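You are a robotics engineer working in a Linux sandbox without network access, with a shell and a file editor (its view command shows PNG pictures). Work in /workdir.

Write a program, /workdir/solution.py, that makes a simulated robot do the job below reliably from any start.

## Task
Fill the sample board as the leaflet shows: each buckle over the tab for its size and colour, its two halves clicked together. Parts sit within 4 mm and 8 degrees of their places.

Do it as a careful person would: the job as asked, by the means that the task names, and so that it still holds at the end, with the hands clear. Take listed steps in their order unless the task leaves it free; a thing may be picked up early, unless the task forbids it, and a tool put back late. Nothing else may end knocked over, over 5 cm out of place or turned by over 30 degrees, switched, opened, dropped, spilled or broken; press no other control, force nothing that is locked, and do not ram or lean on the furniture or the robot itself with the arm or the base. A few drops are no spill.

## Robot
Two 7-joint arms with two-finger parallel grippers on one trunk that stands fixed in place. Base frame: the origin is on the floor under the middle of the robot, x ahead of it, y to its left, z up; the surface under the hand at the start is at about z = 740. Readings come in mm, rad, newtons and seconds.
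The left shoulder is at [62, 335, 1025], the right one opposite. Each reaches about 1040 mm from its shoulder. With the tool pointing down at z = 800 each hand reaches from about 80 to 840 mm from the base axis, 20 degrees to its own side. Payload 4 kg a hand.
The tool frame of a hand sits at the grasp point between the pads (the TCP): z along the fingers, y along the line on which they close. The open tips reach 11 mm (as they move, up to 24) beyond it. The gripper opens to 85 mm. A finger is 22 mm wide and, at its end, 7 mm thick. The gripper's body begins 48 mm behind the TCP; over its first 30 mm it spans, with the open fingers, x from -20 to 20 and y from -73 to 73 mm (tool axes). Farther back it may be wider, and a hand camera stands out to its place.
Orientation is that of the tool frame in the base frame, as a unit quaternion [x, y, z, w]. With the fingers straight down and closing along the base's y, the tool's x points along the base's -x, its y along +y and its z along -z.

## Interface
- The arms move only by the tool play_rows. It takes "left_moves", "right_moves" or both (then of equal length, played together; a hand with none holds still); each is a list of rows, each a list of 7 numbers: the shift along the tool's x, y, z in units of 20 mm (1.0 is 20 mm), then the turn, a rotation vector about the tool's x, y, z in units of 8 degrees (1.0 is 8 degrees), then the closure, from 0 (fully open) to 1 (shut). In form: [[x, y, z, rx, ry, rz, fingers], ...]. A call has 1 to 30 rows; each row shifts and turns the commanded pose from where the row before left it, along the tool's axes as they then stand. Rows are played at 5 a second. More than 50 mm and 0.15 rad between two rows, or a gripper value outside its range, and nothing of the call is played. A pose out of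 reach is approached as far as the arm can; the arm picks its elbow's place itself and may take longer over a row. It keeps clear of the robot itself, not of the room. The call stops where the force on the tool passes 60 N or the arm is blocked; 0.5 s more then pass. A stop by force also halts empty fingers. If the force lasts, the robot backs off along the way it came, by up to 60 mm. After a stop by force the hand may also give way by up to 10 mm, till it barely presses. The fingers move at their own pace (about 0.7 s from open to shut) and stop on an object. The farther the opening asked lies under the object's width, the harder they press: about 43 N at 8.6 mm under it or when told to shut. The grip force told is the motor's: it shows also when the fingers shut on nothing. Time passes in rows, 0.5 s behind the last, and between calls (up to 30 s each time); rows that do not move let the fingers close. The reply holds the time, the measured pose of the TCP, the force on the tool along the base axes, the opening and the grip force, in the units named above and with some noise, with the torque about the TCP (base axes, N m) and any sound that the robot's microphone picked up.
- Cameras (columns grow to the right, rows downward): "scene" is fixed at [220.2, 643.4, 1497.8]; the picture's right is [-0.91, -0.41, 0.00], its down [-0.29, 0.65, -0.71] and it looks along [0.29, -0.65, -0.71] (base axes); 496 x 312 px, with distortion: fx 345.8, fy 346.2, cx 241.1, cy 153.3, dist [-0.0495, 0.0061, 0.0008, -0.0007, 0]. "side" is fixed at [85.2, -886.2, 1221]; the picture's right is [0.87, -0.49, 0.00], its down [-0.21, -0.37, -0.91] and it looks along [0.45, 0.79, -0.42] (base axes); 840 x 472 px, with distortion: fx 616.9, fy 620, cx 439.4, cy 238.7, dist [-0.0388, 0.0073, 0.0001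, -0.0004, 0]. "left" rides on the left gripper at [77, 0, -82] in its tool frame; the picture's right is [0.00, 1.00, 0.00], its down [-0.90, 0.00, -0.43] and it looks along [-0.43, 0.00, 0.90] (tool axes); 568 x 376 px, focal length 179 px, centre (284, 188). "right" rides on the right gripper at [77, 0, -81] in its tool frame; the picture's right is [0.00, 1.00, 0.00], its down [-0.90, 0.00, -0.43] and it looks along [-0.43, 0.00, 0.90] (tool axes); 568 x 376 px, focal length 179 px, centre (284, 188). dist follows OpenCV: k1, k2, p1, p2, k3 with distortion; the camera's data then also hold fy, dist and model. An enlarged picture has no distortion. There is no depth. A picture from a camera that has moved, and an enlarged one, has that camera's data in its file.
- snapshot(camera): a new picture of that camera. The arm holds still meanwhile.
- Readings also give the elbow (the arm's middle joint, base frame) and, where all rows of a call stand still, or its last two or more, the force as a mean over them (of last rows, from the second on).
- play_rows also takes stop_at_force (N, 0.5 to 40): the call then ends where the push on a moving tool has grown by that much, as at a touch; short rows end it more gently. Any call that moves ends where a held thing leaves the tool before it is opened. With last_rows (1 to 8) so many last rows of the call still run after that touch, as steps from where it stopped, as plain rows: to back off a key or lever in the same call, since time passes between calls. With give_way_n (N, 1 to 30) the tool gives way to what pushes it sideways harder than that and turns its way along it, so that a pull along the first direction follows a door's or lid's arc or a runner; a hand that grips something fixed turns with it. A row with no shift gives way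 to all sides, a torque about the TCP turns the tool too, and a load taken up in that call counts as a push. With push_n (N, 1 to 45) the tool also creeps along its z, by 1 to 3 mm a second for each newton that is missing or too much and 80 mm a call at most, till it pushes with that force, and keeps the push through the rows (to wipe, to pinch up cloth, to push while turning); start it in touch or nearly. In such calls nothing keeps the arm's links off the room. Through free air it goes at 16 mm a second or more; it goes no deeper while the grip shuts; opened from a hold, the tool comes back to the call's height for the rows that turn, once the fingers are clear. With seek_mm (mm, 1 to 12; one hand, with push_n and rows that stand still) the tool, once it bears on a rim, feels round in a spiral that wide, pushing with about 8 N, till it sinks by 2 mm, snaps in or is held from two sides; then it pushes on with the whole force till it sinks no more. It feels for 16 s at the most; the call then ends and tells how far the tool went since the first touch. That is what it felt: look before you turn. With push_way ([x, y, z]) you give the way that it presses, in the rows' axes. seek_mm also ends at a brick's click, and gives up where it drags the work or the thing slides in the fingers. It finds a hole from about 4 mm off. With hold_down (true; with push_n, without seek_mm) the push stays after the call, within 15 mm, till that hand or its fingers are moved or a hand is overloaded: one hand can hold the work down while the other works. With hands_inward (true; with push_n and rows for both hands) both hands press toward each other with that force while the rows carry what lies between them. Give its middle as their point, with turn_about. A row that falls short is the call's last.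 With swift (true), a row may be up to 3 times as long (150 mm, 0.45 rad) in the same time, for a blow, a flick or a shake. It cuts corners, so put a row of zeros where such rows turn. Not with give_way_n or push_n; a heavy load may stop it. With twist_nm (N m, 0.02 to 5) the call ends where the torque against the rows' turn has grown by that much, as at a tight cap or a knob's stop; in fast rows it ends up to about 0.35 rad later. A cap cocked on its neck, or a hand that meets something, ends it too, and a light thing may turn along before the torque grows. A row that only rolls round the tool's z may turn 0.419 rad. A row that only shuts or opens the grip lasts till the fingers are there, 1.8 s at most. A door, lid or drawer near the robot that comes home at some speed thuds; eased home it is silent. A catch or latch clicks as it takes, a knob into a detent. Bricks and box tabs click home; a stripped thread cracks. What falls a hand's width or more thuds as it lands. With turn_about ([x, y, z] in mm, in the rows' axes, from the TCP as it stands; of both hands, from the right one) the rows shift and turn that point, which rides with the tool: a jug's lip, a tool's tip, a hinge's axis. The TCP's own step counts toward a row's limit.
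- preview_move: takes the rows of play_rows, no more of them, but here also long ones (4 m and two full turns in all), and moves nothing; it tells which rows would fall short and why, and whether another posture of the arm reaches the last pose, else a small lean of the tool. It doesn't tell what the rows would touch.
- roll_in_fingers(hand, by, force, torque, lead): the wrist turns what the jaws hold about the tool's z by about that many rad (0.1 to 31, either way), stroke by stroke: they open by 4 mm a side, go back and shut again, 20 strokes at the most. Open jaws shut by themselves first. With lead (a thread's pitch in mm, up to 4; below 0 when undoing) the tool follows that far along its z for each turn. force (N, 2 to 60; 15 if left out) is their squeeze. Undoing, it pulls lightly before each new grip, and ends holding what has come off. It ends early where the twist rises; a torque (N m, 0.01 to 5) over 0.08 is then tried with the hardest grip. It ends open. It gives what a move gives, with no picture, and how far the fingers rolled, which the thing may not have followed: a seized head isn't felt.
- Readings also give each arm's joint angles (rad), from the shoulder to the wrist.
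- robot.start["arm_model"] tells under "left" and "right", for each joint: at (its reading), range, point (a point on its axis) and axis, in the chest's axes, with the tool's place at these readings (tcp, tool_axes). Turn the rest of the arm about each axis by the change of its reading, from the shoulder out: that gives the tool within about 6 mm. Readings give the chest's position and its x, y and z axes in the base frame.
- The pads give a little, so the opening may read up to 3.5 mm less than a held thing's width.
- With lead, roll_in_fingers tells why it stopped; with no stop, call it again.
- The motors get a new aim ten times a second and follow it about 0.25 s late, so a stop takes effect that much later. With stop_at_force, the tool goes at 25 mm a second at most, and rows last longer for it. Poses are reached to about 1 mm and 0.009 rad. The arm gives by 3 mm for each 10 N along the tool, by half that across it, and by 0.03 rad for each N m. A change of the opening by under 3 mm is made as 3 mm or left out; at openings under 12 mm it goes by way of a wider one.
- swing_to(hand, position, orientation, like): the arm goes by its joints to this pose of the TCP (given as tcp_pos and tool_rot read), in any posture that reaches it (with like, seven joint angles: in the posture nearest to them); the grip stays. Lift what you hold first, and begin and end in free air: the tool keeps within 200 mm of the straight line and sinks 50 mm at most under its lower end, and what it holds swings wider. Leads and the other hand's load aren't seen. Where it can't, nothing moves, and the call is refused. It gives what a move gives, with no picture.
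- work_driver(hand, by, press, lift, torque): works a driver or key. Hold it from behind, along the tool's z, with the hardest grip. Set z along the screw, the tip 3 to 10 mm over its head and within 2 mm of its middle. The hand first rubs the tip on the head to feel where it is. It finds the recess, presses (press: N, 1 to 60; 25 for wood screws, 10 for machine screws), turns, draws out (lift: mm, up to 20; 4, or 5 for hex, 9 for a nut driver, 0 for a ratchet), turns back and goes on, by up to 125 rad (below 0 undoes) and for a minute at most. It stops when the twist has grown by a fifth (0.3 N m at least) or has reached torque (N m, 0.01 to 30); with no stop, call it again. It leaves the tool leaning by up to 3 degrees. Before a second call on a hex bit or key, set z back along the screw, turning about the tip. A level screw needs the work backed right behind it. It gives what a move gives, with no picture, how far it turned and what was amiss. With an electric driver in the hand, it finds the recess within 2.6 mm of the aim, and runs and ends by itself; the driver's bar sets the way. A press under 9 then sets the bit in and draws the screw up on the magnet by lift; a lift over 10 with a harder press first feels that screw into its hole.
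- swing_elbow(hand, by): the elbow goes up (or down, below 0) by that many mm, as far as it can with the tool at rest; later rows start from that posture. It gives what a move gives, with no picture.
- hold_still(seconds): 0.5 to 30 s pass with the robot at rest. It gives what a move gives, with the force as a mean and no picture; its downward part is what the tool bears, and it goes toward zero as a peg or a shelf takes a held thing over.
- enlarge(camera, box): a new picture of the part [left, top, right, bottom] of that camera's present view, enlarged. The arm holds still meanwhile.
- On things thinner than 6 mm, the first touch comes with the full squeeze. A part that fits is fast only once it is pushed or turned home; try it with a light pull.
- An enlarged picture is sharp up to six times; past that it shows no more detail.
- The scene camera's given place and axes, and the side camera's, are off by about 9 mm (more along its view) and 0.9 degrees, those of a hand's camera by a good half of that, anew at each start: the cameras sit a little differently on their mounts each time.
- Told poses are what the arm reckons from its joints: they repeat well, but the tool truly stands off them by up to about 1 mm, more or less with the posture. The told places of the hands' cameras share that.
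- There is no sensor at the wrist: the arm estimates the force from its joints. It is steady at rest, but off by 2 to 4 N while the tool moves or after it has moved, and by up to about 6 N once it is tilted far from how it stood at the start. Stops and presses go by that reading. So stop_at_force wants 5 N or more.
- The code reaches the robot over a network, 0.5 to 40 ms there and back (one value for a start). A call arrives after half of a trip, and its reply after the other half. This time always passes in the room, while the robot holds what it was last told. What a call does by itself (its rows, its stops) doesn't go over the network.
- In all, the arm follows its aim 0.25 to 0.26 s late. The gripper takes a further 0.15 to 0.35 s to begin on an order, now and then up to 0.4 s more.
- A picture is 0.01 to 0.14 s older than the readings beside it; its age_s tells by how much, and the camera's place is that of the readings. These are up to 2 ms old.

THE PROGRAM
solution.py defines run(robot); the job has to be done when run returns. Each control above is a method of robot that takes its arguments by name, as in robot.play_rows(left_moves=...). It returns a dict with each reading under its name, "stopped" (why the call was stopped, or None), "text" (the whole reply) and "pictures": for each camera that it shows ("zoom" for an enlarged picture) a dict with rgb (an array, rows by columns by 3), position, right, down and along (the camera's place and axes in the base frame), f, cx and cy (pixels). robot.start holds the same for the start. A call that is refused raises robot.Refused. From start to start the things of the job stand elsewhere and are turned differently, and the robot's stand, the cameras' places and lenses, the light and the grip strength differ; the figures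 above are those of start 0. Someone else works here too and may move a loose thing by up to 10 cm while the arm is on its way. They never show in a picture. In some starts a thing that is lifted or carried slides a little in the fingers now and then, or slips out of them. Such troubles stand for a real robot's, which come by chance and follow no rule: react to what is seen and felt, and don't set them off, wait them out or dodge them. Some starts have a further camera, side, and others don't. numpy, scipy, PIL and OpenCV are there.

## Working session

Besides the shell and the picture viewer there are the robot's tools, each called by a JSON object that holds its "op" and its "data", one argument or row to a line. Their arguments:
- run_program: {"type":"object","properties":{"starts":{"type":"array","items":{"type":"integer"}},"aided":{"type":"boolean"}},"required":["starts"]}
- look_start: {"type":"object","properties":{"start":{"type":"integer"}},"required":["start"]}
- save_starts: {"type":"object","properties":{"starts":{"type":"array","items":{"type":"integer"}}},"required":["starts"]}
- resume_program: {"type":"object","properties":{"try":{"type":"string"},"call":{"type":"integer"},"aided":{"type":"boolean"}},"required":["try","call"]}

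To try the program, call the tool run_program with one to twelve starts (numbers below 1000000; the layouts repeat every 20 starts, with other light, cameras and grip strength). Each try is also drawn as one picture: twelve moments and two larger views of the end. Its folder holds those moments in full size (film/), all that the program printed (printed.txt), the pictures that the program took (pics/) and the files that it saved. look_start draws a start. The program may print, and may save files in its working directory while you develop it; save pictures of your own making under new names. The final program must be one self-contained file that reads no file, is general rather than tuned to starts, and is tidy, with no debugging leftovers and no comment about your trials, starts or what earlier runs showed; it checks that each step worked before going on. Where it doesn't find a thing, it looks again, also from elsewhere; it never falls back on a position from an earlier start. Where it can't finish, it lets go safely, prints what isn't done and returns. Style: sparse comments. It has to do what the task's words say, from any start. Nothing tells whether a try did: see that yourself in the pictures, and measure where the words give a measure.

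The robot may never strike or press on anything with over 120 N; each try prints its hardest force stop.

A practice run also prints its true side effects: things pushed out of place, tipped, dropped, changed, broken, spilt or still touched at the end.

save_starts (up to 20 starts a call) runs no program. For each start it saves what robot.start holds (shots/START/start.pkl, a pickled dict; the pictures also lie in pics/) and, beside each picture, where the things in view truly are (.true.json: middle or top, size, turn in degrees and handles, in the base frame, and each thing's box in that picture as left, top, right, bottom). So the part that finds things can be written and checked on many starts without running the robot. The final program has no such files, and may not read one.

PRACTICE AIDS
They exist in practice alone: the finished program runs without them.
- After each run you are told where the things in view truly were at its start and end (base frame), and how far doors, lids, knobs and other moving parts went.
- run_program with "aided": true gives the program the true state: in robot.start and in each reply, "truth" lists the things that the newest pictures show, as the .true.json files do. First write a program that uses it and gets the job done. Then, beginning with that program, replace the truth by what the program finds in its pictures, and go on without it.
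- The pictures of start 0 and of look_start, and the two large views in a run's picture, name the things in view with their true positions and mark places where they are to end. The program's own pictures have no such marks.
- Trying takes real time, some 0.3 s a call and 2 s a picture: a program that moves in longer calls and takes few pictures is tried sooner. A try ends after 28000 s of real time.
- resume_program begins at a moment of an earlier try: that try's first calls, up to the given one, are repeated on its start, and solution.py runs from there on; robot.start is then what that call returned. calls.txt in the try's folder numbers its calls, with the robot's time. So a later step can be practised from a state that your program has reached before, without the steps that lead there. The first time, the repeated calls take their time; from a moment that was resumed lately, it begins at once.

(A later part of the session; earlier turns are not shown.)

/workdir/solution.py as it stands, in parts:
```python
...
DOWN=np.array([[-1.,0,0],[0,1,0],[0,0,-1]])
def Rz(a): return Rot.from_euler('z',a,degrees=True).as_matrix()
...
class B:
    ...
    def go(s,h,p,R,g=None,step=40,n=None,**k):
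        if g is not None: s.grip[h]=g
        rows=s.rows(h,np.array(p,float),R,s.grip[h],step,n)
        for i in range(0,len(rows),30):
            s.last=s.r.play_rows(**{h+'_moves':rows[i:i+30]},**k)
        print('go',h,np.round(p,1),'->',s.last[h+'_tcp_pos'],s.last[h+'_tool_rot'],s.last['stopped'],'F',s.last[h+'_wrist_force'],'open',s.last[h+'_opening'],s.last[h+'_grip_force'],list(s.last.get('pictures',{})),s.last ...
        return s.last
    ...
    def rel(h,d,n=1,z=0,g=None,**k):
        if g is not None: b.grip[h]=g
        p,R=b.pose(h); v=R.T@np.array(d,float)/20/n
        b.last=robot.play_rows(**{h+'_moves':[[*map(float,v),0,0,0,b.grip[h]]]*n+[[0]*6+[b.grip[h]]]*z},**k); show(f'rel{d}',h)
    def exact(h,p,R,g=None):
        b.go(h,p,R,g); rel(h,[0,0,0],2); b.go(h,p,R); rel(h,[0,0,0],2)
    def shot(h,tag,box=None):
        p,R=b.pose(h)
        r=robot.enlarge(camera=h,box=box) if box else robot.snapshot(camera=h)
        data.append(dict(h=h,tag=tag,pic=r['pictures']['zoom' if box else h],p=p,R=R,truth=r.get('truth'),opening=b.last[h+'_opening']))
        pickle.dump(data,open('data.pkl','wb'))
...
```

{"op": "run_program", "data": {
  "starts": [0],
  "aided": true
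}}

```text
start 0: the program ran to its end; ended at 130 s after 113 calls; force stops 0; side effects: none; picture: runs/004_start0/film.png
truly, at the start (base frame, mm): wide black buckle body middle [497.0, 214.0, 755.0], turned -94.0 degrees; wide red buckle body middle [405.0, 302.0, 755.0], turned -94.0 degrees; wide teal buckle body middle [394.0, 138.0, 755.0], turned -94.0 degrees; narrow black buckle body middle [396.0, 220.0, 754.0], turned -94.0 degrees; narrow red buckle body middle [488.0, 132.0, 754.0], turned -94.0 degrees; narrow teal buckle body middle [499.0, 296.0, 754.0], turned -94.0 degrees; wide black buckle clip middle [395.0, -442.0, 755.0], turned -94.0 degrees; wide red buckle clip middle [508.0, -285.0, 755.0], turned -94.0 degrees; wide teal buckle clip middle [502.0, -367.0, 755.0], turned -94.0 degrees; narrow black buckle clip middle [493.0, -448.0, 754.0], turned -94.0 degrees; narrow red buckle clip middle [397.0, -360.0, 754.0], turned -94.0 degrees; narrow teal buckle clip middle [403.0, -278.0, 754.0], turned -94.0 degrees; buckle sample board middle [465.0, -80.0, 751.0], turned -90.0 degrees; buckle body board middle [445.0, 217.0, 744.0], turned -94.0 degrees; buckle clip board middle [452.0, -363.0, 744.0], turned -94.0 degrees
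truly, at the end (base frame, mm): wide black buckle body middle [497.0, 214.0, 755.0], turned -94.0 degrees; wide red buckle body middle [552.0, -79.0, 757.0], turned -90.0 degrees; wide teal buckle body middle [394.0, 138.0, 755.0], turned -94.0 degrees; narrow black buckle body middle [396.0, 220.0, 754.0], turned -94.0 degrees; narrow red buckle body middle [488.0, 132.0, 754.0], turned -94.0 degrees; narrow teal buckle body middle [499.0, 296.0, 754.0], turned -94.0 degrees; wide black buckle clip middle [395.0, -442.0, 755.0], turned -94.0 degrees; wide red buckle clip middle [521.0, -80.0, 757.0], turned -89.0 degrees; wide teal buckle clip middle [502.0, -367.0, 755.0], turned -94.0 degrees; narrow black buckle clip middle [493.0, -448.0, 754.0], turned -94.0 degrees; narrow red buckle clip middle [397.0, -360.0, 754.0], turned -94.0 degrees; narrow teal buckle clip middle [403.0, -278.0, 754.0], turned -94.0 degrees; buckle sample board middle [472.0, -80.0, 751.0], turned -90.0 degrees; buckle body board middle [445.0, 217.0, 744.0], turned -94.0 degrees; buckle clip board middle [452.0, -363.0, 744.0], turned -94.0 degrees; leaflet middle [877.0, -160.0, 873.0], turned -86.0 degrees
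.8, 775.9] [-0.003, 1.0, 0.003, -0.001] None F [1.4, -2.4, -2.1] 46.1 38.7 96.3 {}
rel[2.5, 0, 0] [490.1, -79.9, 776.4] [-0.003, 1.0, 0.003, -0.001] None F [0.5, -1.7, 0.5] 46.1 38.9 97.8 {}
rel[2.5, 0, 0] [492.2, -79.2, 776.2] [-0.003, 1.0, 0.003, -0.001] None F [-0.1, -1.1, 0.9] 46.1 38.5 99.4 {}
rel[2.5, 0, 0] [494.7, -79.6, 776.2] [-0.003, 1.0, 0.003, -0.001] None F [0.4, -0.9, -0.1] 46.1 39.0 100.9 {}
rel[2.5, 0, 0] [496.9, -79.8, 775.9] [-0.003, 1.0, 0.003, -0.001] None F [1.2, -1.9, -0.3] 46.1 38.7 102.5 {}
rel[2.5, 0, 0] [499.7, -79.9, 776.4] [-0.003, 1.0, 0.003, -0.001] None F [-0.3, -2.0, 0.4] 46.1 39.1 104.0 {}
rel[2.5, 0, 0] [501.7, -79.2, 776.6] [-0.003, 1.0, 0.003, -0.001] None F [1.6, -1.6, -0.3] 46.1 39.4 105.6 {}
rel[2.5, 0, 0] [504.3, -79.2, 775.9] [-0.003, 1.0, 0.003, -0.001] None F [2.0, -1.9, 1.3] 46.1 38.7 107.1 {}
rel[2.5, 0, 0] [505.7, -79.4, 776.1] [-0.002, 1.0, 0.003, -0.002] None F [-1.5, -2.3, 1.0] 46.1 39.0 108.6 {}
rel[2.5, 0, 0] [507.9, -78.9, 775.7] [-0.003, 1.0, 0.003, -0.002] None F [-2.2, -2.7, 0.6] 46.1 38.4 110.2 {}
rel[2.5, 0, 0] [510.4, -79.1, 775.6] [-0.003, 1.0, 0.004, -0.002] None F [-3.2, -1.1, 0.2] 46.1 38.8 111.8 {}
rel[2.5, 0, 0] [512.7, -78.9, 775.8] [-0.003, 1.0, 0.003, -0.003] None F [-1.8, -2.7, -0.6] 46.1 38.2 113.3 {}
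rel[-1.5, 0, 0] [512.5, -79.3, 776.2] [-0.003, 1.0, 0.003, -0.001] None F [0.5, -2.0, -1.3] 46.1 38.6 114.9 {}
rel[-1.5, 0, 0] [511.6, -79.8, 775.9] [-0.003, 1.0, 0.003, -0.001] None F [2.2, -2.6, -0.5] 46.1 39.3 116.4 {}
rel[-1.5, 0, 0] [510.1, -79.4, 775.8] [-0.003, 1.0, 0.003, -0.001] None F [1.0, -0.6, -0.6] 46.1 38.6 117.9 {}
rel[-1.5, 0, 0] [509.1, -79.6, 775.8] [-0.003, 1.0, 0.003, -0.001] None F [1.4, -0.4, -0.2] 46.1 38.5 119.5 {}
rel[-1.5, 0, 0] [507.2, -79.5, 776.6] [-0.003, 1.0, 0.003, -0.001] None F [0.4, -2.3, -0.2] 46.1 38.8 121.0 {}
rel[-1.5, 0, 0] [505.6, -80.1, 776.3] [-0.003, 1.0, 0.003, -0.001] None F [0.4, -0.6, -0.7] 46.1 38.4 122.5 {}
rel[-1.5, 0, 0] [504.4, -79.5, 776.1] [-0.003, 1.0, 0.003, -0.001] None F [1.0, -0.6, -0.1] 46.1 38.6 124.1 {}
rel[-1.5, 0, 0] [503.3, -80.0, 776.2] [-0.003, 1.0, 0.003, -0.001] None F [2.0, -0.7, -0.7] 46.1 38.5 125.6 {}
rel[1.5, 0, 0] [504.1, -79.5, 776.1] [-0.003, 1.0, 0.003, -0.001] None F [1.2, -2.5, 0.4] 46.1 39.4 127.2 {}
rel[0, 0, 0] [504.1, -79.5, 776.1] [-0.003, 1.0, 0.003, -0.001] None F [1.1, -2.5, 0.4] 62.3 0.0 128.3 {}
rel[0, 0, 50] [504.3, -79.4, 826.3] [-0.003, 1.0, 0.003, -0.001] None F [0.1, -1.9, 0.1] 62.3 0.0 129.9 {}
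```

```bash
cd /workdir; grep -v '^\(left\|right\|chest\|time\)' runs/004_start0/printed.txt | cut -c1-230 | head -100; cat >> dev/g0.py <<'E'
def mont(D,idx,name,cols=3,k=1):
    ims=[cv2.putText(D[i]['pic']['rgb'].copy(),str(i)+str(D[i]['tag']),(5,25),0,.8,(255,255,0),2) for i in idx]
    while len(ims)%cols: ims.append(ims[0]*0)
    cv2.imwrite(name,cv2.resize(np.vstack([np.hstack(ims[i:i+cols]) for i in range(0,len(ims),cols)])[...,::-1],None,fx=k,fy=k,interpolation=cv2.INTER_AREA))
E
python3 - <<'E'
import sys; sys.path.insert(0,'dev')
from g0 import *
D=pickle.load(open('runs/004_start0/data.pkl','rb')); print(len(D))
mont(D,[1,2,3,4,5,6,7,9,10,12,13,14,15,18,19],'dev/a.png')
E
```

```text
go right [ 400 -480 1000] -> [399.5, -480.4, 999.9] [-0.001, 1.0, 0.003, 0.001] None F [0.7, -1.9, 2.0] open 85.3 0.2 [] 1.6
go left [505 -40 800] -> [504.9, -40.6, 800.0] [-0.001, 1.0, 0.001, -0.001] None F [-0.6, -0.4, 0.8] open 85.3 0.1 [] 3.3
rel[0, 0, 0] [504.5, -39.9, 800.5] [-0.001, 1.0, 0.0, 0.0] None F [-0.7, -0.2, 0.6] 85.3 0.0 4.2 {}
rel[0, 0, 0] [504.6, -39.9, 800.5] [-0.001, 1.0, 0.0, 0.0] None F [-0.7, -0.3, 0.6] 85.3 0.1 5.2 {}
rel[0, 0, 0] [504.5, -39.9, 800.4] [-0.001, 1.0, 0.0, 0.0] None F [-0.6, -0.2, 0.6] 85.3 0.1 6.1 {}
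rel[0.3, 0, 0] [504.5, -39.9, 800.5] [-0.001, 1.0, 0.0, 0.0] None F [-0.6, -0.2, 0.6] 85.3 0.0 7.2 {}
rel[0.3, 0, 0] [505.4, -39.4, 800.3] [-0.001, 1.0, 0.0, 0.0] None F [-0.9, -0.3, 0.2] 85.3 0.0 8.4 {}
rel[0.3, 0, 0] [505.4, -39.4, 800.5] [-0.001, 1.0, 0.0, 0.0] None F [-0.9, -0.4, 0.2] 85.3 0.2 9.5 {}
rel[0, -0.3, 0] [505.8, -40.5, 800.4] [-0.001, 1.0, 0.0, 0.0] None F [-1.1, -0.3, 0.3] 85.3 0.0 10.6 {}
rel[0, -0.3, 0] [505.9, -40.5, 800.5] [-0.001, 1.0, 0.0, 0.0] None F [-1.1, -0.3, 0.3] 85.3 0.0 11.8 {}
rel[0, -0.3, 0] [505.9, -40.5, 800.5] [-0.001, 1.0, 0.0, 0.0] None F [-1.1, -0.2, 0.3] 85.3 0.1 12.9 {}
{'stopped': None, 'text': 'every row is in reach', 'every row is in reach': '', 'truth': [{'name': 'wide black buckle body', 'centre': [497.0, 214.0, 755.0], 'size': [46.0, 15.0, 52.0], 'yaw': -94.0, 'tilt': 90, 'foot_top_z': [748
rel[0, 0, 0] [505.8, -40.5, 800.5] [-0.001, 1.0, 0.0, 0.0] None F [-1.1, -0.3, 0.3] 60.3 0.1 14.5 {}
go left [505 -40 780] -> [504.8, -40.4, 780.1] [-0.001, 1.0, 0.0, 0.0] None F [-1.2, -0.9, 0.5] open 60.3 0.0 [] 15.2
rel[0, 0, -15] [505.1, -40.9, 768.5] [-0.001, 1.0, 0.0, 0.0] None F [-2.1, 0.2, 6.2] 60.3 0.9 18.8 {}
rel[0, 0, 0] [505.1, -40.9, 768.5] [-0.001, 1.0, 0.0, 0.0] None F [-2.1, 0.2, 6.3] 60.3 1.2 19.9 {}
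rel[0, 0, 6] [504.8, -40.2, 770.5] [-0.001, 1.0, 0.0, 0.0] None F [-0.5, -0.6, 0.4] 60.3 0.0 20.9 {}
rel[0, 0, 0] [504.9, -40.4, 771.4] [0.003, 1.0, 0.0, 0.0] None F [-0.3, -1.0, 2.6] 46.4 0.6 22.2 {}
go left [505 -40 780] -> [504.9, -40.4, 779.8] [-0.001, 1.0, 0.0, 0.0] None F [-1.2, -0.4, 0.6] open 46.4 0.1 [] 22.9
rel[0, 0, -15] [504.5, -40.1, 771.5] [-0.001, 1.0, 0.0, -0.001] stopped in row 13 (left hand): the force on the tool changed by as much as was asked; the commanded pose now lies on the row's line, as far along as the tool got F [-
about the tool's z of: [1.222, -6.109]
stopped in row 13 (left hand): the force on the tool changed by as much as was asked; the commanded pose now lies on the row's line, as far along as the tool got
rel[0, 0, 0] [504.8, -40.3, 771.5] [-0.001, 1.0, 0.0, 0.0] None F [-1.0, -0.4, 0.9] 46.4 0.1 27.2 {}
rel[0, 0, 6] [504.8, -40.1, 776.9] [-0.001, 1.0, 0.0, 0.0] None F [-1.5, -1.0, 0.2] 46.4 0.1 28.1 {}
rel[0, 0, 0] [504.8, -40.1, 776.9] [-0.001, 1.0, 0.0, 0.0] None F [-1.5, -1.0, 0.2] 33.1 0.1 29.4 {}
go left [505 -40 780] -> [505.1, -40.2, 780.3] [-0.001, 1.0, -0.001, 0.0] None F [-0.8, -0.3, 0.1] open 33.1 0.0 [] 30.2
rel[0, 0, -15] [504.8, -40.1, 772.8] [-0.001, 1.0, 0.0, 0.0] stopped in row 12 (left hand): the force on the tool changed by as much as was asked; the commanded pose now lies on the row's line, as far along as the tool got F [-1.2
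about the tool's z of: [1.222, -6.109]
stopped in row 12 (left hand): the force on the tool changed by as much as was asked; the commanded pose now lies on the row's line, as far along as the tool got
rel[0, 0, 0] [505.0, -40.3, 772.8] [-0.001, 1.0, 0.0, 0.0] None F [-0.6, -0.8, 0.1] 33.1 0.2 34.2 {}
rel[0, 0, 6] [504.9, -40.3, 779.5] [-0.001, 1.0, -0.001, 0.0] None F [0.1, -0.9, 0.2] 33.1 0.1 35.2 {}
go left [505 -40 830] -> [505.8, -39.7, 830.2] [-0.001, 1.0, -0.001, 0.0] None F [-0.5, -0.6, 0.5] open 33.1 0.0 [] 36.1
go left [422.5 300.8 830. ] -> [422.6, 301.2, 830.1] [0.037, 0.999, 0.0, 0.002] None F [-1.0, -1.3, -0.2] open 64.4 0.1 [] 38.6
go left [422.5 300.8 772.5] -> [422.3, 301.0, 772.4] [0.036, 0.999, 0.0, -0.002] None F [0.5, -1.2, 0.9] open 64.4 0.1 [] 39.6
rel[0, 0, 0] [422.4, 301.1, 772.7] [0.036, 0.999, 0.001, -0.001] None F [0.7, -1.2, 1.1] 64.4 0.0 40.5 {}
go left [422.5 300.8 772.5] -> [422.4, 301.1, 772.7] [0.036, 0.999, 0.001, -0.001] None F [0.8, -1.1, 1.1] open 64.4 0.2 [] 41.2
rel[0, 0, 0] [422.4, 301.1, 772.7] [0.036, 0.999, 0.001, -0.001] None F [0.8, -1.1, 1.1] 64.4 0.0 42.2 {}
rel[0, 0, 0] [422.4, 301.2, 772.6] [0.032, 0.999, 0.001, -0.001] None F [0.8, -0.9, 1.0] 46.1 38.7 43.4 {}
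rel[0, 0, 0] [422.4, 301.2, 772.6] [0.032, 0.999, 0.001, -0.001] None F [0.7, -0.9, 1.0] 46.1 38.6 44.3 {}
rel[0, 0, 30] [422.4, 300.9, 802.1] [0.032, 0.999, 0.001, -0.001] None F [0.6, -2.2, 0.8] 46.1 38.4 45.9 {}
go left [563.5 -80.2 800. ] -> [562.3, -81.2, 800.3] [0.003, 1.0, 0.001, 0.0] None F [-1.0, -0.1, -0.7] open 46.1 38.7 [] 48.9
rel[0, 0, 0] [562.2, -80.9, 800.7] [0.003, 1.0, 0.001, 0.0] None F [-0.7, -0.4, -0.5] 46.1 38.9 49.8 {}
go left [563.5 -80.2 800. ] -> [563.0, -80.3, 799.3] [-0.001, 1.0, 0.001, 0.0] None F [-0.7, -0.2, -0.2] open 46.1 38.8 [] 50.5
rel[0, 0, 0] [564.0, -80.2, 800.3] [-0.001, 1.0, 0.001, 0.001] None F [-0.6, -0.4, 0.1] 46.1 39.0 51.5 {}
rel[0, 0, -30] [563.8, -80.1, 774.2] [-0.001, 1.0, 0.001, -0.002] stopped in row 15 (left hand): the force on the tool changed by as much as was asked; the commanded pose now lies on the row's line, as far along as the tool got F 
rel[0, 0, 0] [563.7, -79.8, 774.4] [-0.001, 1.0, -0.003, 0.0] None F [-1.4, -1.2, 1.3] 46.1 39.2 56.6 {}
rel[0, 0, 0] [563.6, -79.7, 774.3] [-0.001, 1.0, -0.003, -0.001] None F [-1.2, -1.7, 0.5] 62.3 0.0 57.8 {}
rel[0, 0, 50] [564.0, -80.2, 824.6] [-0.001, 1.0, -0.003, 0.0] None F [0.0, -0.3, 0.2] 62.3 0.1 59.3 {}
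go left [400 300 950] -> [399.5, 299.7, 951.0] [0.0, 1.0, 0.0, 0.001] None F [-0.3, -0.9, 0.7] open 62.3 0.0 [] 62.2
go right [ 491.  -283.7  830. ] -> [490.8, -283.9, 829.5] [0.037, 0.999, 0.0, 0.0] None F [1.2, -3.3, 0.9] open 64.4 0.0 [] 64.4
go right [ 491.  -283.7  772.5] -> [490.9, -283.7, 773.0] [0.035, 0.999, 0.0, -0.001] None F [0.3, -1.7, -0.4] open 64.4 0.1 [] 65.5
rel[0, 0, 0] [491.1, -283.8, 773.0] [0.035, 0.999, 0.0, 0.0] None F [0.6, -1.8, -0.4] 64.4 0.2 66.4 {}
go right [ 491.  -283.7  772.5] -> [491.1, -283.8, 773.0] [0.035, 0.999, 0.0, 0.0] None F [0.5, -1.9, -0.4] open 64.4 0.1 [] 67.2
rel[0, 0, 0] [491.1, -283.8, 773.0] [0.035, 0.999, 0.0, 0.0] None F [0.6, -1.7, -0.4] 64.4 0.0 68.1 {}
rel[0, 0, 0] [491.1, -283.8, 773.0] [0.031, 1.0, 0.0, 0.0] None F [0.3, -1.2, -0.2] 46.1 39.1 69.5 {}
rel[0, 0, 0] [491.1, -283.8, 773.0] [0.031, 1.0, 0.0, 0.0] None F [0.2, -1.1, -0.2] 46.1 38.3 70.4 {}
rel[0, 0, 30] [491.4, -283.9, 802.2] [0.031, 1.0, 0.0, 0.0] None F [1.4, -1.8, -0.1] 46.1 38.5 71.9 {}
go right [466.  -79.8 800. ] -> [466.8, -79.8, 799.0] [0.003, 1.0, -0.003, 0.001] None F [0.8, -2.2, -0.8] open 46.1 38.8 [] 73.8
rel[0, 0, 0] [466.5, -79.7, 800.0] [0.002, 1.0, -0.002, 0.001] None F [1.5, -1.8, 0.4] 46.1 39.0 74.7 {}
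go right [466.  -79.8 800. ] -> [466.7, -79.9, 800.0] [-0.003, 1.0, 0.003, -0.001] None F [0.9, -2.0, 0.6] open 46.1 38.6 [] 75.4
rel[0, 0, 0] [466.6, -79.9, 799.9] [-0.003, 1.0, 0.003, -0.001] None F [0.8, -1.8, 0.1] 46.1 38.6 76.4 {}
rel[0, 0, -30] [465.9, -79.3, 774.9] [-0.003, 1.0, 0.003, -0.001] stopped in row 15 (right hand): the force on the tool changed by as much as was asked; the commanded pose now lies on the row's line, as far along as the tool got F
rel[0, 0, 0] [466.0, -79.4, 774.9] [-0.003, 1.0, 0.003, -0.001] None F [0.7, -1.6, 0.2] 46.1 38.4 81.2 {}
rel[0, 0, 1.5] [465.9, -79.5, 775.8] [-0.003, 1.0, 0.003, -0.001] None F [0.4, -1.2, 0.2] 46.1 38.6 82.3 {}
rel[2.5, 0, 0] [468.4, -79.4, 776.0] [-0.003, 1.0, 0.003, -0.001] None F [1.0, -1.0, -0.2] 46.1 38.4 83.9 {}
rel[2.5, 0, 0] [471.0, -79.6, 776.0] [-0.003, 1.0, 0.003, -0.001] None F [0.8, -1.0, 0.4] 46.1 38.8 85.5 {}
rel[2.5, 0, 0] [472.8, -80.1, 776.2] [-0.003, 1.0, 0.003, -0.001] None F [1.6, -1.2, 0.1] 46.1 38.9 87.0 {}
rel[2.5, 0, 0] [475.1, -80.1, 776.4] [-0.003, 1.0, 0.003, -0.001] None F [0.2, -1.3, 0.4] 46.1 38.4 88.5 {}
rel[2.5, 0, 0] [477.7, -80.3, 776.4] [-0.003, 1.0, 0.003, -0.001] None F [1.0, -1.5, 0.1] 46.1 38.8 90.1 {}
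rel[2.5, 0, 0] [479.9, -79.3, 776.4] [-0.003, 1.0, 0.003, -0.001] None F [0.7, -2.3, -0.3] 46.1 38.9 91.7 {}
rel[2.5, 0, 0] [482.4, -79.7, 776.0] [-0.003, 1.0, 0.003, -0.001] None F [1.6, -1.4, 0.5] 46.1 39.1 93.2 {}
rel[2.5, 0, 0] [485.0, -79.5, 776.1] [-0.003, 1.0, 0.003, -0.001] None F [0.8, -1.7, 0.5] 46.1 38.3 94.7 {}
rel[2.5, 0, 0] [487.6, -79.8, 775.9] [-0.003, 1.0, 0.003, -0.001] None F [1.4, -2.4, -2.1] 46.1 38.7 96.3 {}
rel[2.5, 0, 0] [490.1, -79.9, 776.4] [-0.003, 1.0, 0.003, -0.001] None F [0.5, -1.7, 0.5] 46.1 38.9 97.8 {}
rel[2.5, 0, 0] [492.2, -79.2, 776.2] [-0.003, 1.0, 0.003, -0.001] None F [-0.1, -1.1, 0.9] 46.1 38.5 99.4 {}
rel[2.5, 0, 0] [494.7, -79.6, 776.2] [-0.003, 1.0, 0.003, -0.001] None F [0.4, -0.9, -0.1] 46.1 39.0 100.9 {}
rel[2.5, 0, 0] [496.9, -79.8, 775.9] [-0.003, 1.0, 0.003, -0.001] None F [1.2, -1.9, -0.3] 46.1 38.7 102.5 {}
rel[2.5, 0, 0] [499.7, -79.9, 776.4] [-0.003, 1.0, 0.003, -0.001] None F [-0.3, -2.0, 0.4] 46.1 39.1 104.0 {}
rel[2.5, 0, 0] [501.7, -79.2, 776.6] [-0.003, 1.0, 0.003, -0.001] None F [1.6, -1.6, -0.3] 46.1 39.4 105.6 {}
rel[2.5, 0, 0] [504.3, -79.2, 775.9] [-0.003, 1.0, 0.003, -0.001] None F [2.0, -1.9, 1.3] 46.1 38.7 107.1 {}
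rel[2.5, 0, 0] [505.7, -79.4, 776.1] [-0.002, 1.0, 0.003, -0.002] None F [-1.5, -2.3, 1.0] 46.1 39.0 108.6 {}
rel[2.5, 0, 0] [507.9, -78.9, 775.7] [-0.003, 1.0, 0.003, -0.002] None F [-2.2, -2.7, 0.6] 46.1 38.4 110.2 {}
rel[2.5, 0, 0] [510.4, -79.1, 775.6] [-0.003, 1.0, 0.004, -0.002] None F [-3.2, -1.1, 0.2] 46.1 38.8 111.8 {}
rel[2.5, 0, 0] [512.7, -78.9, 775.8] [-0.003, 1.0, 0.003, -0.003] None F [-1.8, -2.7, -0.6] 46.1 38.2 113.3 {}
rel[-1.5, 0, 0] [512.5, -79.3, 776.2] [-0.003, 1.0, 0.003, -0.001] None F [0.5, -2.0, -1.3] 46.1 38.6 114.9 {}
rel[-1.5, 0, 0] [511.6, -79.8, 775.9] [-0.003, 1.0, 0.003, -0.001] None F [2.2, -2.6, -0.5] 46.1 39.3 116.4 {}
rel[-1.5, 0, 0] [510.1, -79.4, 775.8] [-0.003, 1.0, 0.003, -0.001] None F [1.0, -0.6, -0.6] 46.1 38.6 117.9 {}
rel[-1.5, 0, 0] [509.1, -79.6, 775.8] [-0.003, 1.0, 0.003, -0.001] None F [1.4, -0.4, -0.2] 46.1 38.5 119.5 {}
rel[-1.5, 0, 0] [507.2, -79.5, 776.6] [-0.003, 1.0, 0.003, -0.001] None F [0.4, -2.3, -0.2] 46.1 38.8 121.0 {}
rel[-1.5, 0, 0] [505.6, -80.1, 776.3] [-0.003, 1.0, 0.003, -0.001] None F [0.4, -0.6, -0.7] 46.1 38.4 122.5 {}
rel[-1.5, 0, 0] [504.4, -79.5, 776.1] [-0.003, 1.0, 0.003, -0.001] None F [1.0, -0.6, -0.1] 46.1 38.6 124.1 {}
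rel[-1.5, 0, 0] [503.3, -80.0, 776.2] [-0.003, 1.0, 0.003, -0.001] None F [2.0, -0.7, -0.7] 46.1 38.5 125.6 {}
rel[1.5, 0, 0] [504.1, -79.5, 776.1] [-0.003, 1.0, 0.003, -0.001] None F [1.2, -2.5, 0.4] 46.1 39.4 127.2 {}
rel[0, 0, 0] [504.1, -79.5, 776.1] [-0.003, 1.0, 0.003, -0.001] None F [1.1, -2.5, 0.4] 62.3 0.0 128.3 {}
rel[0, 0, 50] [504.3, -79.4, 826.3] [-0.003, 1.0, 0.003, -0.001] None F [0.1, -1.9, 0.1] 62.3 0.0 129.9 {}
21
```

View /workdir/dev/a.png

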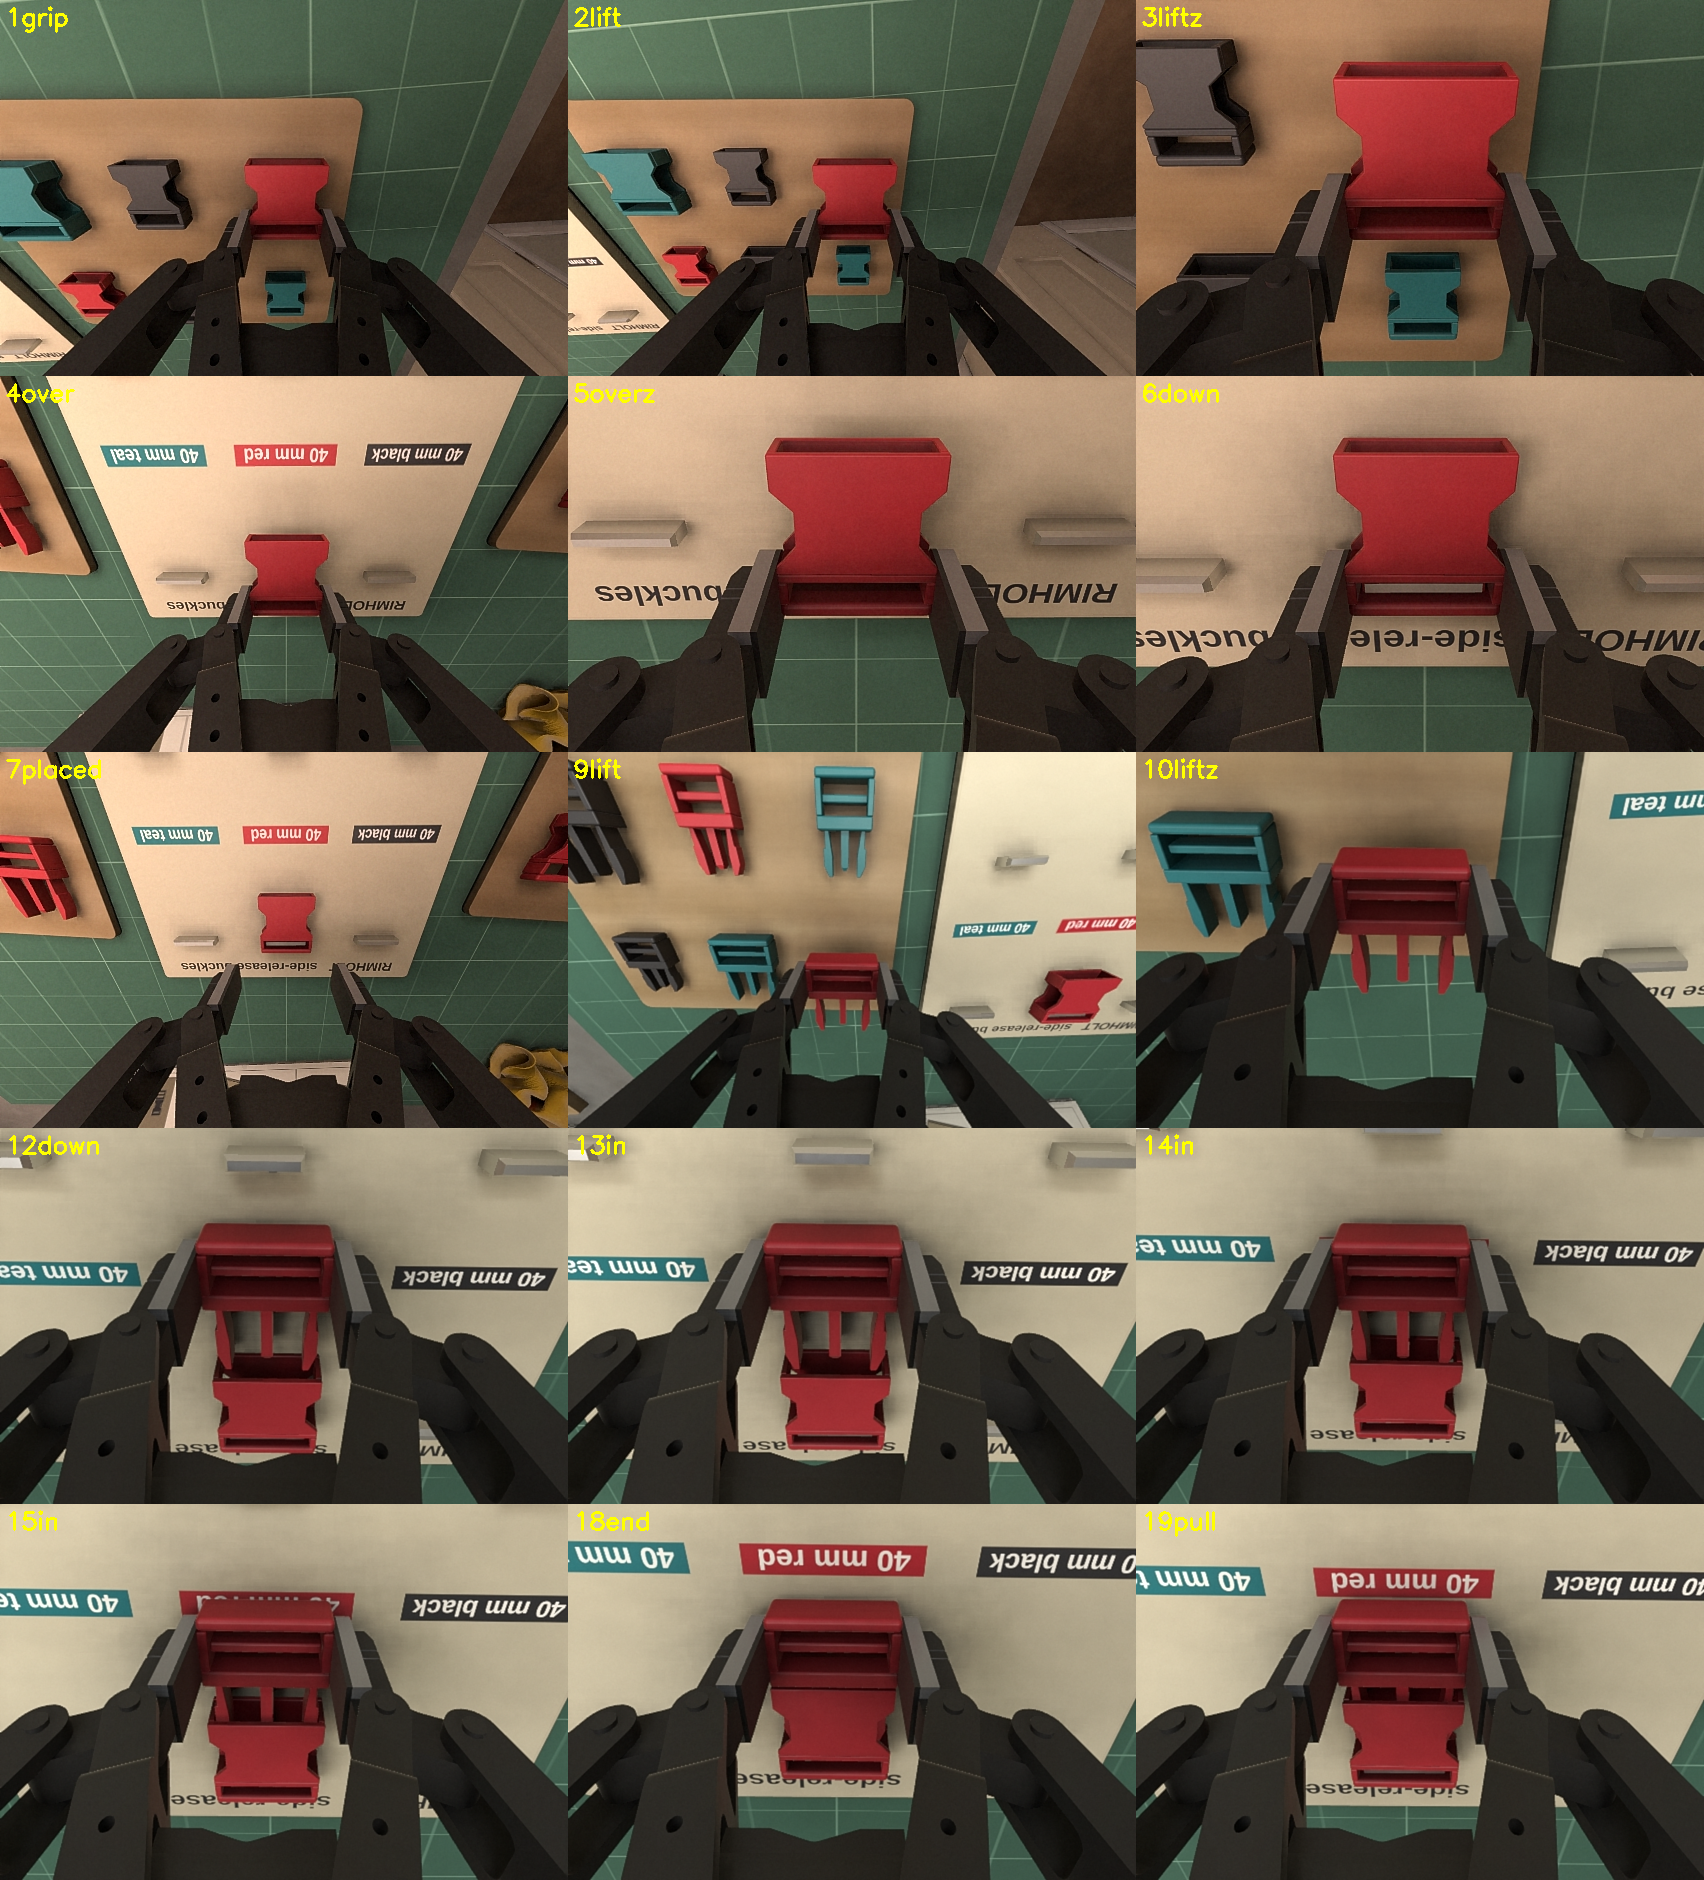

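```bash
cd /workdir; tail -3 runs/004_start0/calls.txt; grep -n "allow\|reach" runs/004_start0/printed.txt runs/003_start0/printed.txt| cut -c1-200; cp solution.py dev/exp1.py; sed -n '1,/^    h=.left.$/p' dev/exp1.py | sed '$d' > dev/exphead.py; cp dev/exphead.py solution.py; cat >> solution.py <<'E'
    h='right'
    def extra(): print('   TEXT',[l for l in b.last['text'].split('\n') if not l.startswith(('left_','right_','chest','time'))])
    b.grip[h]=1-62/85
    rel(h,[0,0,-50.5],5,2); rel(h,[0,0,0],1,g=1-36/85)
    rel(h,[8.5,0,0],8,2); extra(); shot(h,'in',[134,150,434,350])
    rel(h,[0,0,0],1,g=1-62/85); rel(h,[0,0,50],3,2)
    print(robot.preview_move(right_moves=[[0,0,0,0,0,-11.25,0]])['text'])
    print(robot.preview_move(right_moves=[[0,0,0,0,0,11.25,0]])['text'])
    print(robot.preview_move(right_moves=[[-15,-20,0,0,0,0,0]])['text'])
    R=Rz(90)@DOWN
    b.go(h,[537.5,-79.5,810],R,0); extra(); exact(h,[537.5,-79.5,790],R)
    shot(h,'over'); shot(h,'over',[134,100,434,300]); print([t for t in data[-1]['truth'] if 'wide red' in t['name'] or 'sample' in t['name']])
    rel(h,[0,0,-24],12,stop_at_force=6); rel(h,[0,0,0],2); shot(h,'down',[134,100,434,300])
    for w in(81,78,75,70):
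        rel(h,[0,0,0],1,g=1-w/85); extra(); rel(h,[0,0,0],2); extra()
    shot(h,'sq',[134,100,434,300])
    rel(h,[0,0,0],1,g=0); rel(h,[0,0,50],3,2); shot(h,'after',[134,50,434,250])
    robot.enlarge(camera='side',box=[250,0,600,330])
E
```

```text
111 128.3 s play_rows
112 129.9 s play_rows
113 129.9 s snapshot
runs/004_start0/printed.txt:12:left hand would fall short: row 1 (row 1: joint 4 at its end (1 is at the shoulder); short by 293.0 mm and 0.0 rad; no clear posture reaches the last pose from here)
runs/004_start0/printed.txt:13:{'stopped': None, 'text': 'every row is in reach', 'every row is in reach': '', 'truth': [{'name': 'wide black buckle body', 'centre': [497.0, 214.0, 755.0], 'size': [46
runs/004_start0/printed.txt:20:left joints allow a turn about the tool's z of: [1.222, -6.283]
```

{"op": "resume_program", "data": {
  "try": "004_start0",
  "call": 112,
  "aided": true
}}

```text
start 0: the program ran to its end; ended at 160 s after 32 calls; force stops 0; side effects: none; picture: runs/005_start0/film.png
truly, at the start (base frame, mm): wide black buckle body middle [497.0, 214.0, 755.0], turned -94.0 degrees; wide red buckle body middle [405.0, 302.0, 755.0], turned -94.0 degrees; wide teal buckle body middle [394.0, 138.0, 755.0], turned -94.0 degrees; narrow black buckle body middle [396.0, 220.0, 754.0], turned -94.0 degrees; narrow red buckle body middle [488.0, 132.0, 754.0], turned -94.0 degrees; narrow teal buckle body middle [499.0, 296.0, 754.0], turned -94.0 degrees; wide black buckle clip middle [395.0, -442.0, 755.0], turned -94.0 degrees; wide red buckle clip middle [508.0, -285.0, 755.0], turned -94.0 degrees; wide teal buckle clip middle [502.0, -367.0, 755.0], turned -94.0 degrees; narrow black buckle clip middle [493.0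, -448.0, 754.0], turned -94.0 degrees; narrow red buckle clip middle [397.0, -360.0, 754.0], turned -94.0 degrees; narrow teal buckle clip middle [403.0, -278.0, 754.0], turned -94.0 degrees; buckle sample board middle [465.0, -80.0, 751.0], turned -90.0 degrees; buckle body board middle [445.0, 217.0, 744.0], turned -94.0 degrees; buckle clip board middle [452.0, -363.0, 744.0], turned -94.0 degrees
truly, at the end (base frame, mm): wide black buckle body middle [497.0, 214.0, 755.0], turned -94.0 degrees; wide red buckle body middle [554.0, -80.0, 757.0], turned -90.0 degrees; wide teal buckle body middle [394.0, 138.0, 755.0], turned -94.0 degrees; narrow black buckle body middle [396.0, 220.0, 754.0], turned -94.0 degrees; narrow red buckle body middle [488.0, 132.0, 754.0], turned -94.0 degrees; narrow teal buckle body middle [499.0, 296.0, 754.0], turned -94.0 degrees; wide black buckle clip middle [395.0, -442.0, 755.0], turned -94.0 degrees; wide red buckle clip middle [529.0, -80.0, 757.0], turned -90.0 degrees; wide teal buckle clip middle [502.0, -367.0, 755.0], turned -94.0 degrees; narrow black buckle clip middle [493.0, -448.0, 754.0], turned -94.0 degrees; narrow red buckle clip middle [397.0, -360.0, 754.0], turned -94.0 degrees; narrow teal buckle clip middle [403.0, -278.0, 754.0], turned -94.0 degrees; buckle sample board middle [472.0, -80.0, 751.0], turned -90.0 degrees; buckle body board middle [445.0, 217.0, 744.0], turned -94.0 degrees; buckle clip board middle [452.0, -363.0, 744.0], turned -94.0 degrees; leaflet middle [877.0, -160.0, 873.0], turned -86.0 degrees
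0] None F [0.2, -1.7, 0.8] open 85.3 0.0 [] 143.9
rel[0, 0, 0] [534.1, -80.3, 811.8] [-0.607, 0.795, 0.0, 0.0] None F [0.2, -1.6, 0.7] 85.3 0.0 144.9 {}
[{'name': 'wide red buckle body', 'centre': [554.0, -80.0, 757.0], 'size': [46.0, 15.0, 52.0], 'yaw': -90.0, 'tilt': 90, 'foot_top_z': [750.0, 765.0]}, {'name': 'wide red buckle clip', 'centre': [529.0, -80.0, 757.0], 'size': [46.0, 15.0, 63.0], 'yaw': -90.0, 'tilt': 90, 'foot_top_z': [750.0, 765.0]}, {'name': 'buckle sample board', 'centre': [472.0, -80.0, 751.0], 'size': [260.0, 290.0, 22.0], 'yaw': -90.0, 'tilt': 0, 'foot_top_z': [740.0, 762.0]}]
rel[0, 0, -24] [534.4, -81.0, 787.6] [-0.606, 0.795, -0.001, -0.001] None F [0.8, 0.7, 0.0] 85.3 0.1 147.9 {}
rel[0, 0, 0] [534.3, -80.9, 787.7] [-0.606, 0.795, -0.001, -0.001] None F [0.8, 0.7, 0.1] 85.3 0.0 148.8 {}
rel[0, 0, 0] [534.4, -80.9, 787.8] [-0.606, 0.795, -0.001, -0.001] None F [0.8, 0.7, 0.0] 81.2 0.1 150.1 {}
   TEXT ["right joints allow a turn about the tool's z of: [6.109, 0.0]"]
rel[0, 0, 0] [534.3, -80.9, 787.7] [-0.606, 0.795, -0.001, -0.001] None F [0.8, 0.7, 0.0] 81.2 0.0 151.0 {}
   TEXT ["right joints allow a turn about the tool's z of: [6.109, 0.0]"]
rel[0, 0, 0] [534.4, -80.9, 787.7] [-0.606, 0.795, -0.001, -0.001] None F [0.7, 0.8, 0.0] 78.3 0.0 152.3 {}
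   TEXT ["right joints allow a turn about the tool's z of: [6.109, 0.0]"]
rel[0, 0, 0] [534.3, -80.9, 787.7] [-0.606, 0.795, -0.001, -0.001] None F [0.8, 0.6, 0.0] 78.3 0.0 153.2 {}
   TEXT ["right joints allow a turn about the tool's z of: [6.109, 0.0]"]
rel[0, 0, 0] [534.4, -80.9, 787.7] [-0.606, 0.795, -0.001, -0.001] None F [0.7, 0.7, 0.0] 75.1 0.2 154.4 {}
   TEXT ["right joints allow a turn about the tool's z of: [6.109, 0.0]"]
rel[0, 0, 0] [534.4, -81.0, 787.7] [-0.606, 0.795, -0.001, -0.001] None F [0.7, 0.7, 0.0] 75.1 0.0 155.4 {}
   TEXT ["right joints allow a turn about the tool's z of: [6.109, 0.0]"]
rel[0, 0, 0] [534.3, -80.9, 787.7] [-0.606, 0.795, -0.001, -0.001] None F [0.8, 0.8, 0.0] 70.5 0.0 156.5 {}
   TEXT ["right joints allow a turn about the tool's z of: [6.109, 0.0]"]
rel[0, 0, 0] [534.4, -80.9, 787.7] [-0.606, 0.795, -0.001, -0.001] None F [0.8, 0.6, 0.0] 70.5 0.0 157.4 {}
   TEXT ["right joints allow a turn about the tool's z of: [6.109, 0.0]"]
rel[0, 0, 0] [534.4, -81.0, 787.7] [-0.606, 0.795, -0.001, -0.001] None F [0.7, 0.7, -0.1] 85.3 0.0 158.6 {}
rel[0, 0, 50] [533.7, -80.8, 837.6] [-0.606, 0.795, -0.001, -0.001] None F [1.1, -1.1, 0.5] 85.3 0.0 160.2 {}
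```

```bash
cd /workdir; head -16 runs/005_start0/printed.txt | cut -c1-420; python3 - <<'E'
import pickle,numpy as np
from scipy.spatial.transform import Rotation as Rot
E
```

```text
rel[0, 0, -50.5] [504.2, -79.9, 775.4] [-0.003, 1.0, 0.003, -0.001] None F [1.2, -2.4, 1.1] 62.3 0.1 131.8 {}
rel[0, 0, 0] [504.2, -79.9, 775.4] [-0.003, 1.0, 0.003, -0.001] None F [0.4, -2.1, 1.5] 46.1 38.8 132.9 {}
rel[8.5, 0, 0] [512.8, -80.1, 775.5] [-0.003, 1.0, 0.003, -0.001] None F [-0.7, -1.0, 1.1] 46.1 38.8 135.5 {}
   TEXT ["right joints allow a turn about the tool's z of: [6.283, -1.222]"]
rel[0, 0, 0] [513.3, -80.2, 775.7] [-0.003, 1.0, 0.003, -0.001] None F [1.2, -1.5, 0.7] 62.3 0.0 136.7 {}
rel[0, 0, 50] [512.8, -79.6, 825.9] [-0.003, 1.0, 0.003, -0.002] None F [0.2, -2.9, 0.6] 62.3 0.0 138.2 {}
right hand would fall short: row 1 (row 1: joint 7 at its end (1 is at the shoulder); short by 1.0 mm and 0.192 rad; another posture of the arm reaches the last pose)
every row is in reach
right hand would fall short: row 1 (row 1: joint 7 at its end (1 is at the shoulder); short by 75.0 mm and 0.0 rad; no clear posture reaches the last pose from here; it does with the tool turned by [0.0, -0.524, 0.0] rad about the base axes)
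go right [537.5 -79.5 810. ] -> [533.6, -79.3, 812.7] [-0.607, 0.795, 0.001, 0.001] None F [-0.1, -1.7, 0.2] open 85.3 0.0 [] 141.5
   TEXT ['right hand out of reach, approached as far as the arm can: row 12 (row 12: joint 7 at its end (1 is at the shoulder); short by 2.0 mm and 0.122 rad)', "right joints allow a turn about the tool's z of: [6.109, 0.0]"]
go right [537.5 -79.5 790. ] -> [534.1, -80.2, 811.9] [-0.607, 0.795, 0.0, 0.0] None F [0.3, -1.7, 0.6] open 85.3 0.0 [] 142.3
rel[0, 0, 0] [534.1, -80.3, 811.8] [-0.607, 0.795, 0.0, 0.0] None F [0.2, -1.7, 0.7] 85.3 0.0 143.2 {}
go right [537.5 -79.5 790. ] -> [534.1, -80.3, 811.8] [-0.607, 0.795, 0.0, 0.0] None F [0.2, -1.7, 0.8] open 85.3 0.0 [] 143.9
rel[0, 0, 0] [534.1, -80.3, 811.8] [-0.607, 0.795, 0.0, 0.0] None F [0.2, -1.6, 0.7] 85.3 0.0 144.9 {}
[{'name': 'wide red buckle body', 'centre': [554.0, -80.0, 757.0], 'size': [46.0, 15.0, 52.0], 'yaw': -90.0, 'tilt': 90, 'foot_top_z': [750.0, 765.0]}, {'name': 'wide red buckle clip', 'centre': [529.0, -80.0, 757.0], 'size': [46.0, 15.0, 63.0], 'yaw': -90.0, 'tilt': 90, 'foot_top_z': [750.0, 765.0]}, {'name': 'buckle sample board', 'centre': [472.0, -80.0, 751.0], 'size': [260.0, 290.0, 22.0], 'yaw': -90.0, 'tilt': 
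```

```bash
cd /workdir; python3 - <<'E'
import pickle,numpy as np
for s in range(0,20,3):
    d=pickle.load(open(f'shots/{s}/start.pkl','rb')); print(s,d['left_joint angles'],d['right_joint angles'])
E
```

```text
0 [0.346, 0.476, -0.403, 1.41, 0.187, 1.292, 2.381] [-0.857, 0.588, -1.531, 1.539, 0.588, 1.574, 2.478]
3 [-0.276, 0.471, -0.845, 1.389, 0.351, 1.435, 2.58] [0.072, 0.597, -0.613, 1.3, 0.339, 1.346, 2.468]
6 [0.094, 0.513, -0.475, 1.285, 0.23, 1.398, 2.585] [-0.735, 0.658, -1.475, 1.581, 0.656, 1.503, 2.375]
9 [-0.625, 0.565, -1.096, 1.576, 0.515, 1.318, 2.602] [-0.147, 0.585, -0.792, 1.463, 0.424, 1.269, 2.452]
12 [0.499, 0.436, 0.934, 1.494, -0.353, 1.388, -2.688] [0.108, 0.618, -0.574, 1.318, 0.332, 1.299, 2.457]
15 [-0.157, 0.618, -0.862, 1.429, 0.473, 1.309, 2.405] [-0.581, 0.365, -1.274, 1.557, 0.351, 1.478, 2.435]
18 [-0.101, 0.485, -0.614, 1.464, 0.284, 1.281, 2.602] [-0.618, 0.654, -1.377, 1.539, 0.644, 1.478, 2.36]
```

```bash
cd /workdir; sed -i 's/R=Rz(90)@DOWN/R=Rz(-90)@DOWN/; s/537.5,-79.5/538.8,-80/g; /preview_move/d' solution.py; sed -i "s/def extra(): print('   TEXT',\[l for l in b.last\['text'\].split('\\\\n') if not l.startswith(('left_','right_','chest','time'))\])/def extra(): print('   TEXT',[l for l in b.last['text'].split('\\\\n') if not l.startswith(('left_','right_','chest','time','right j'))])/" solution.py; grep -n "def extra" solution.py
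```

```text
46:    def extra(): print('   TEXT',[l for l in b.last['text'].split('\n') if not l.startswith(('left_','right_','chest','time','right j'))])
```

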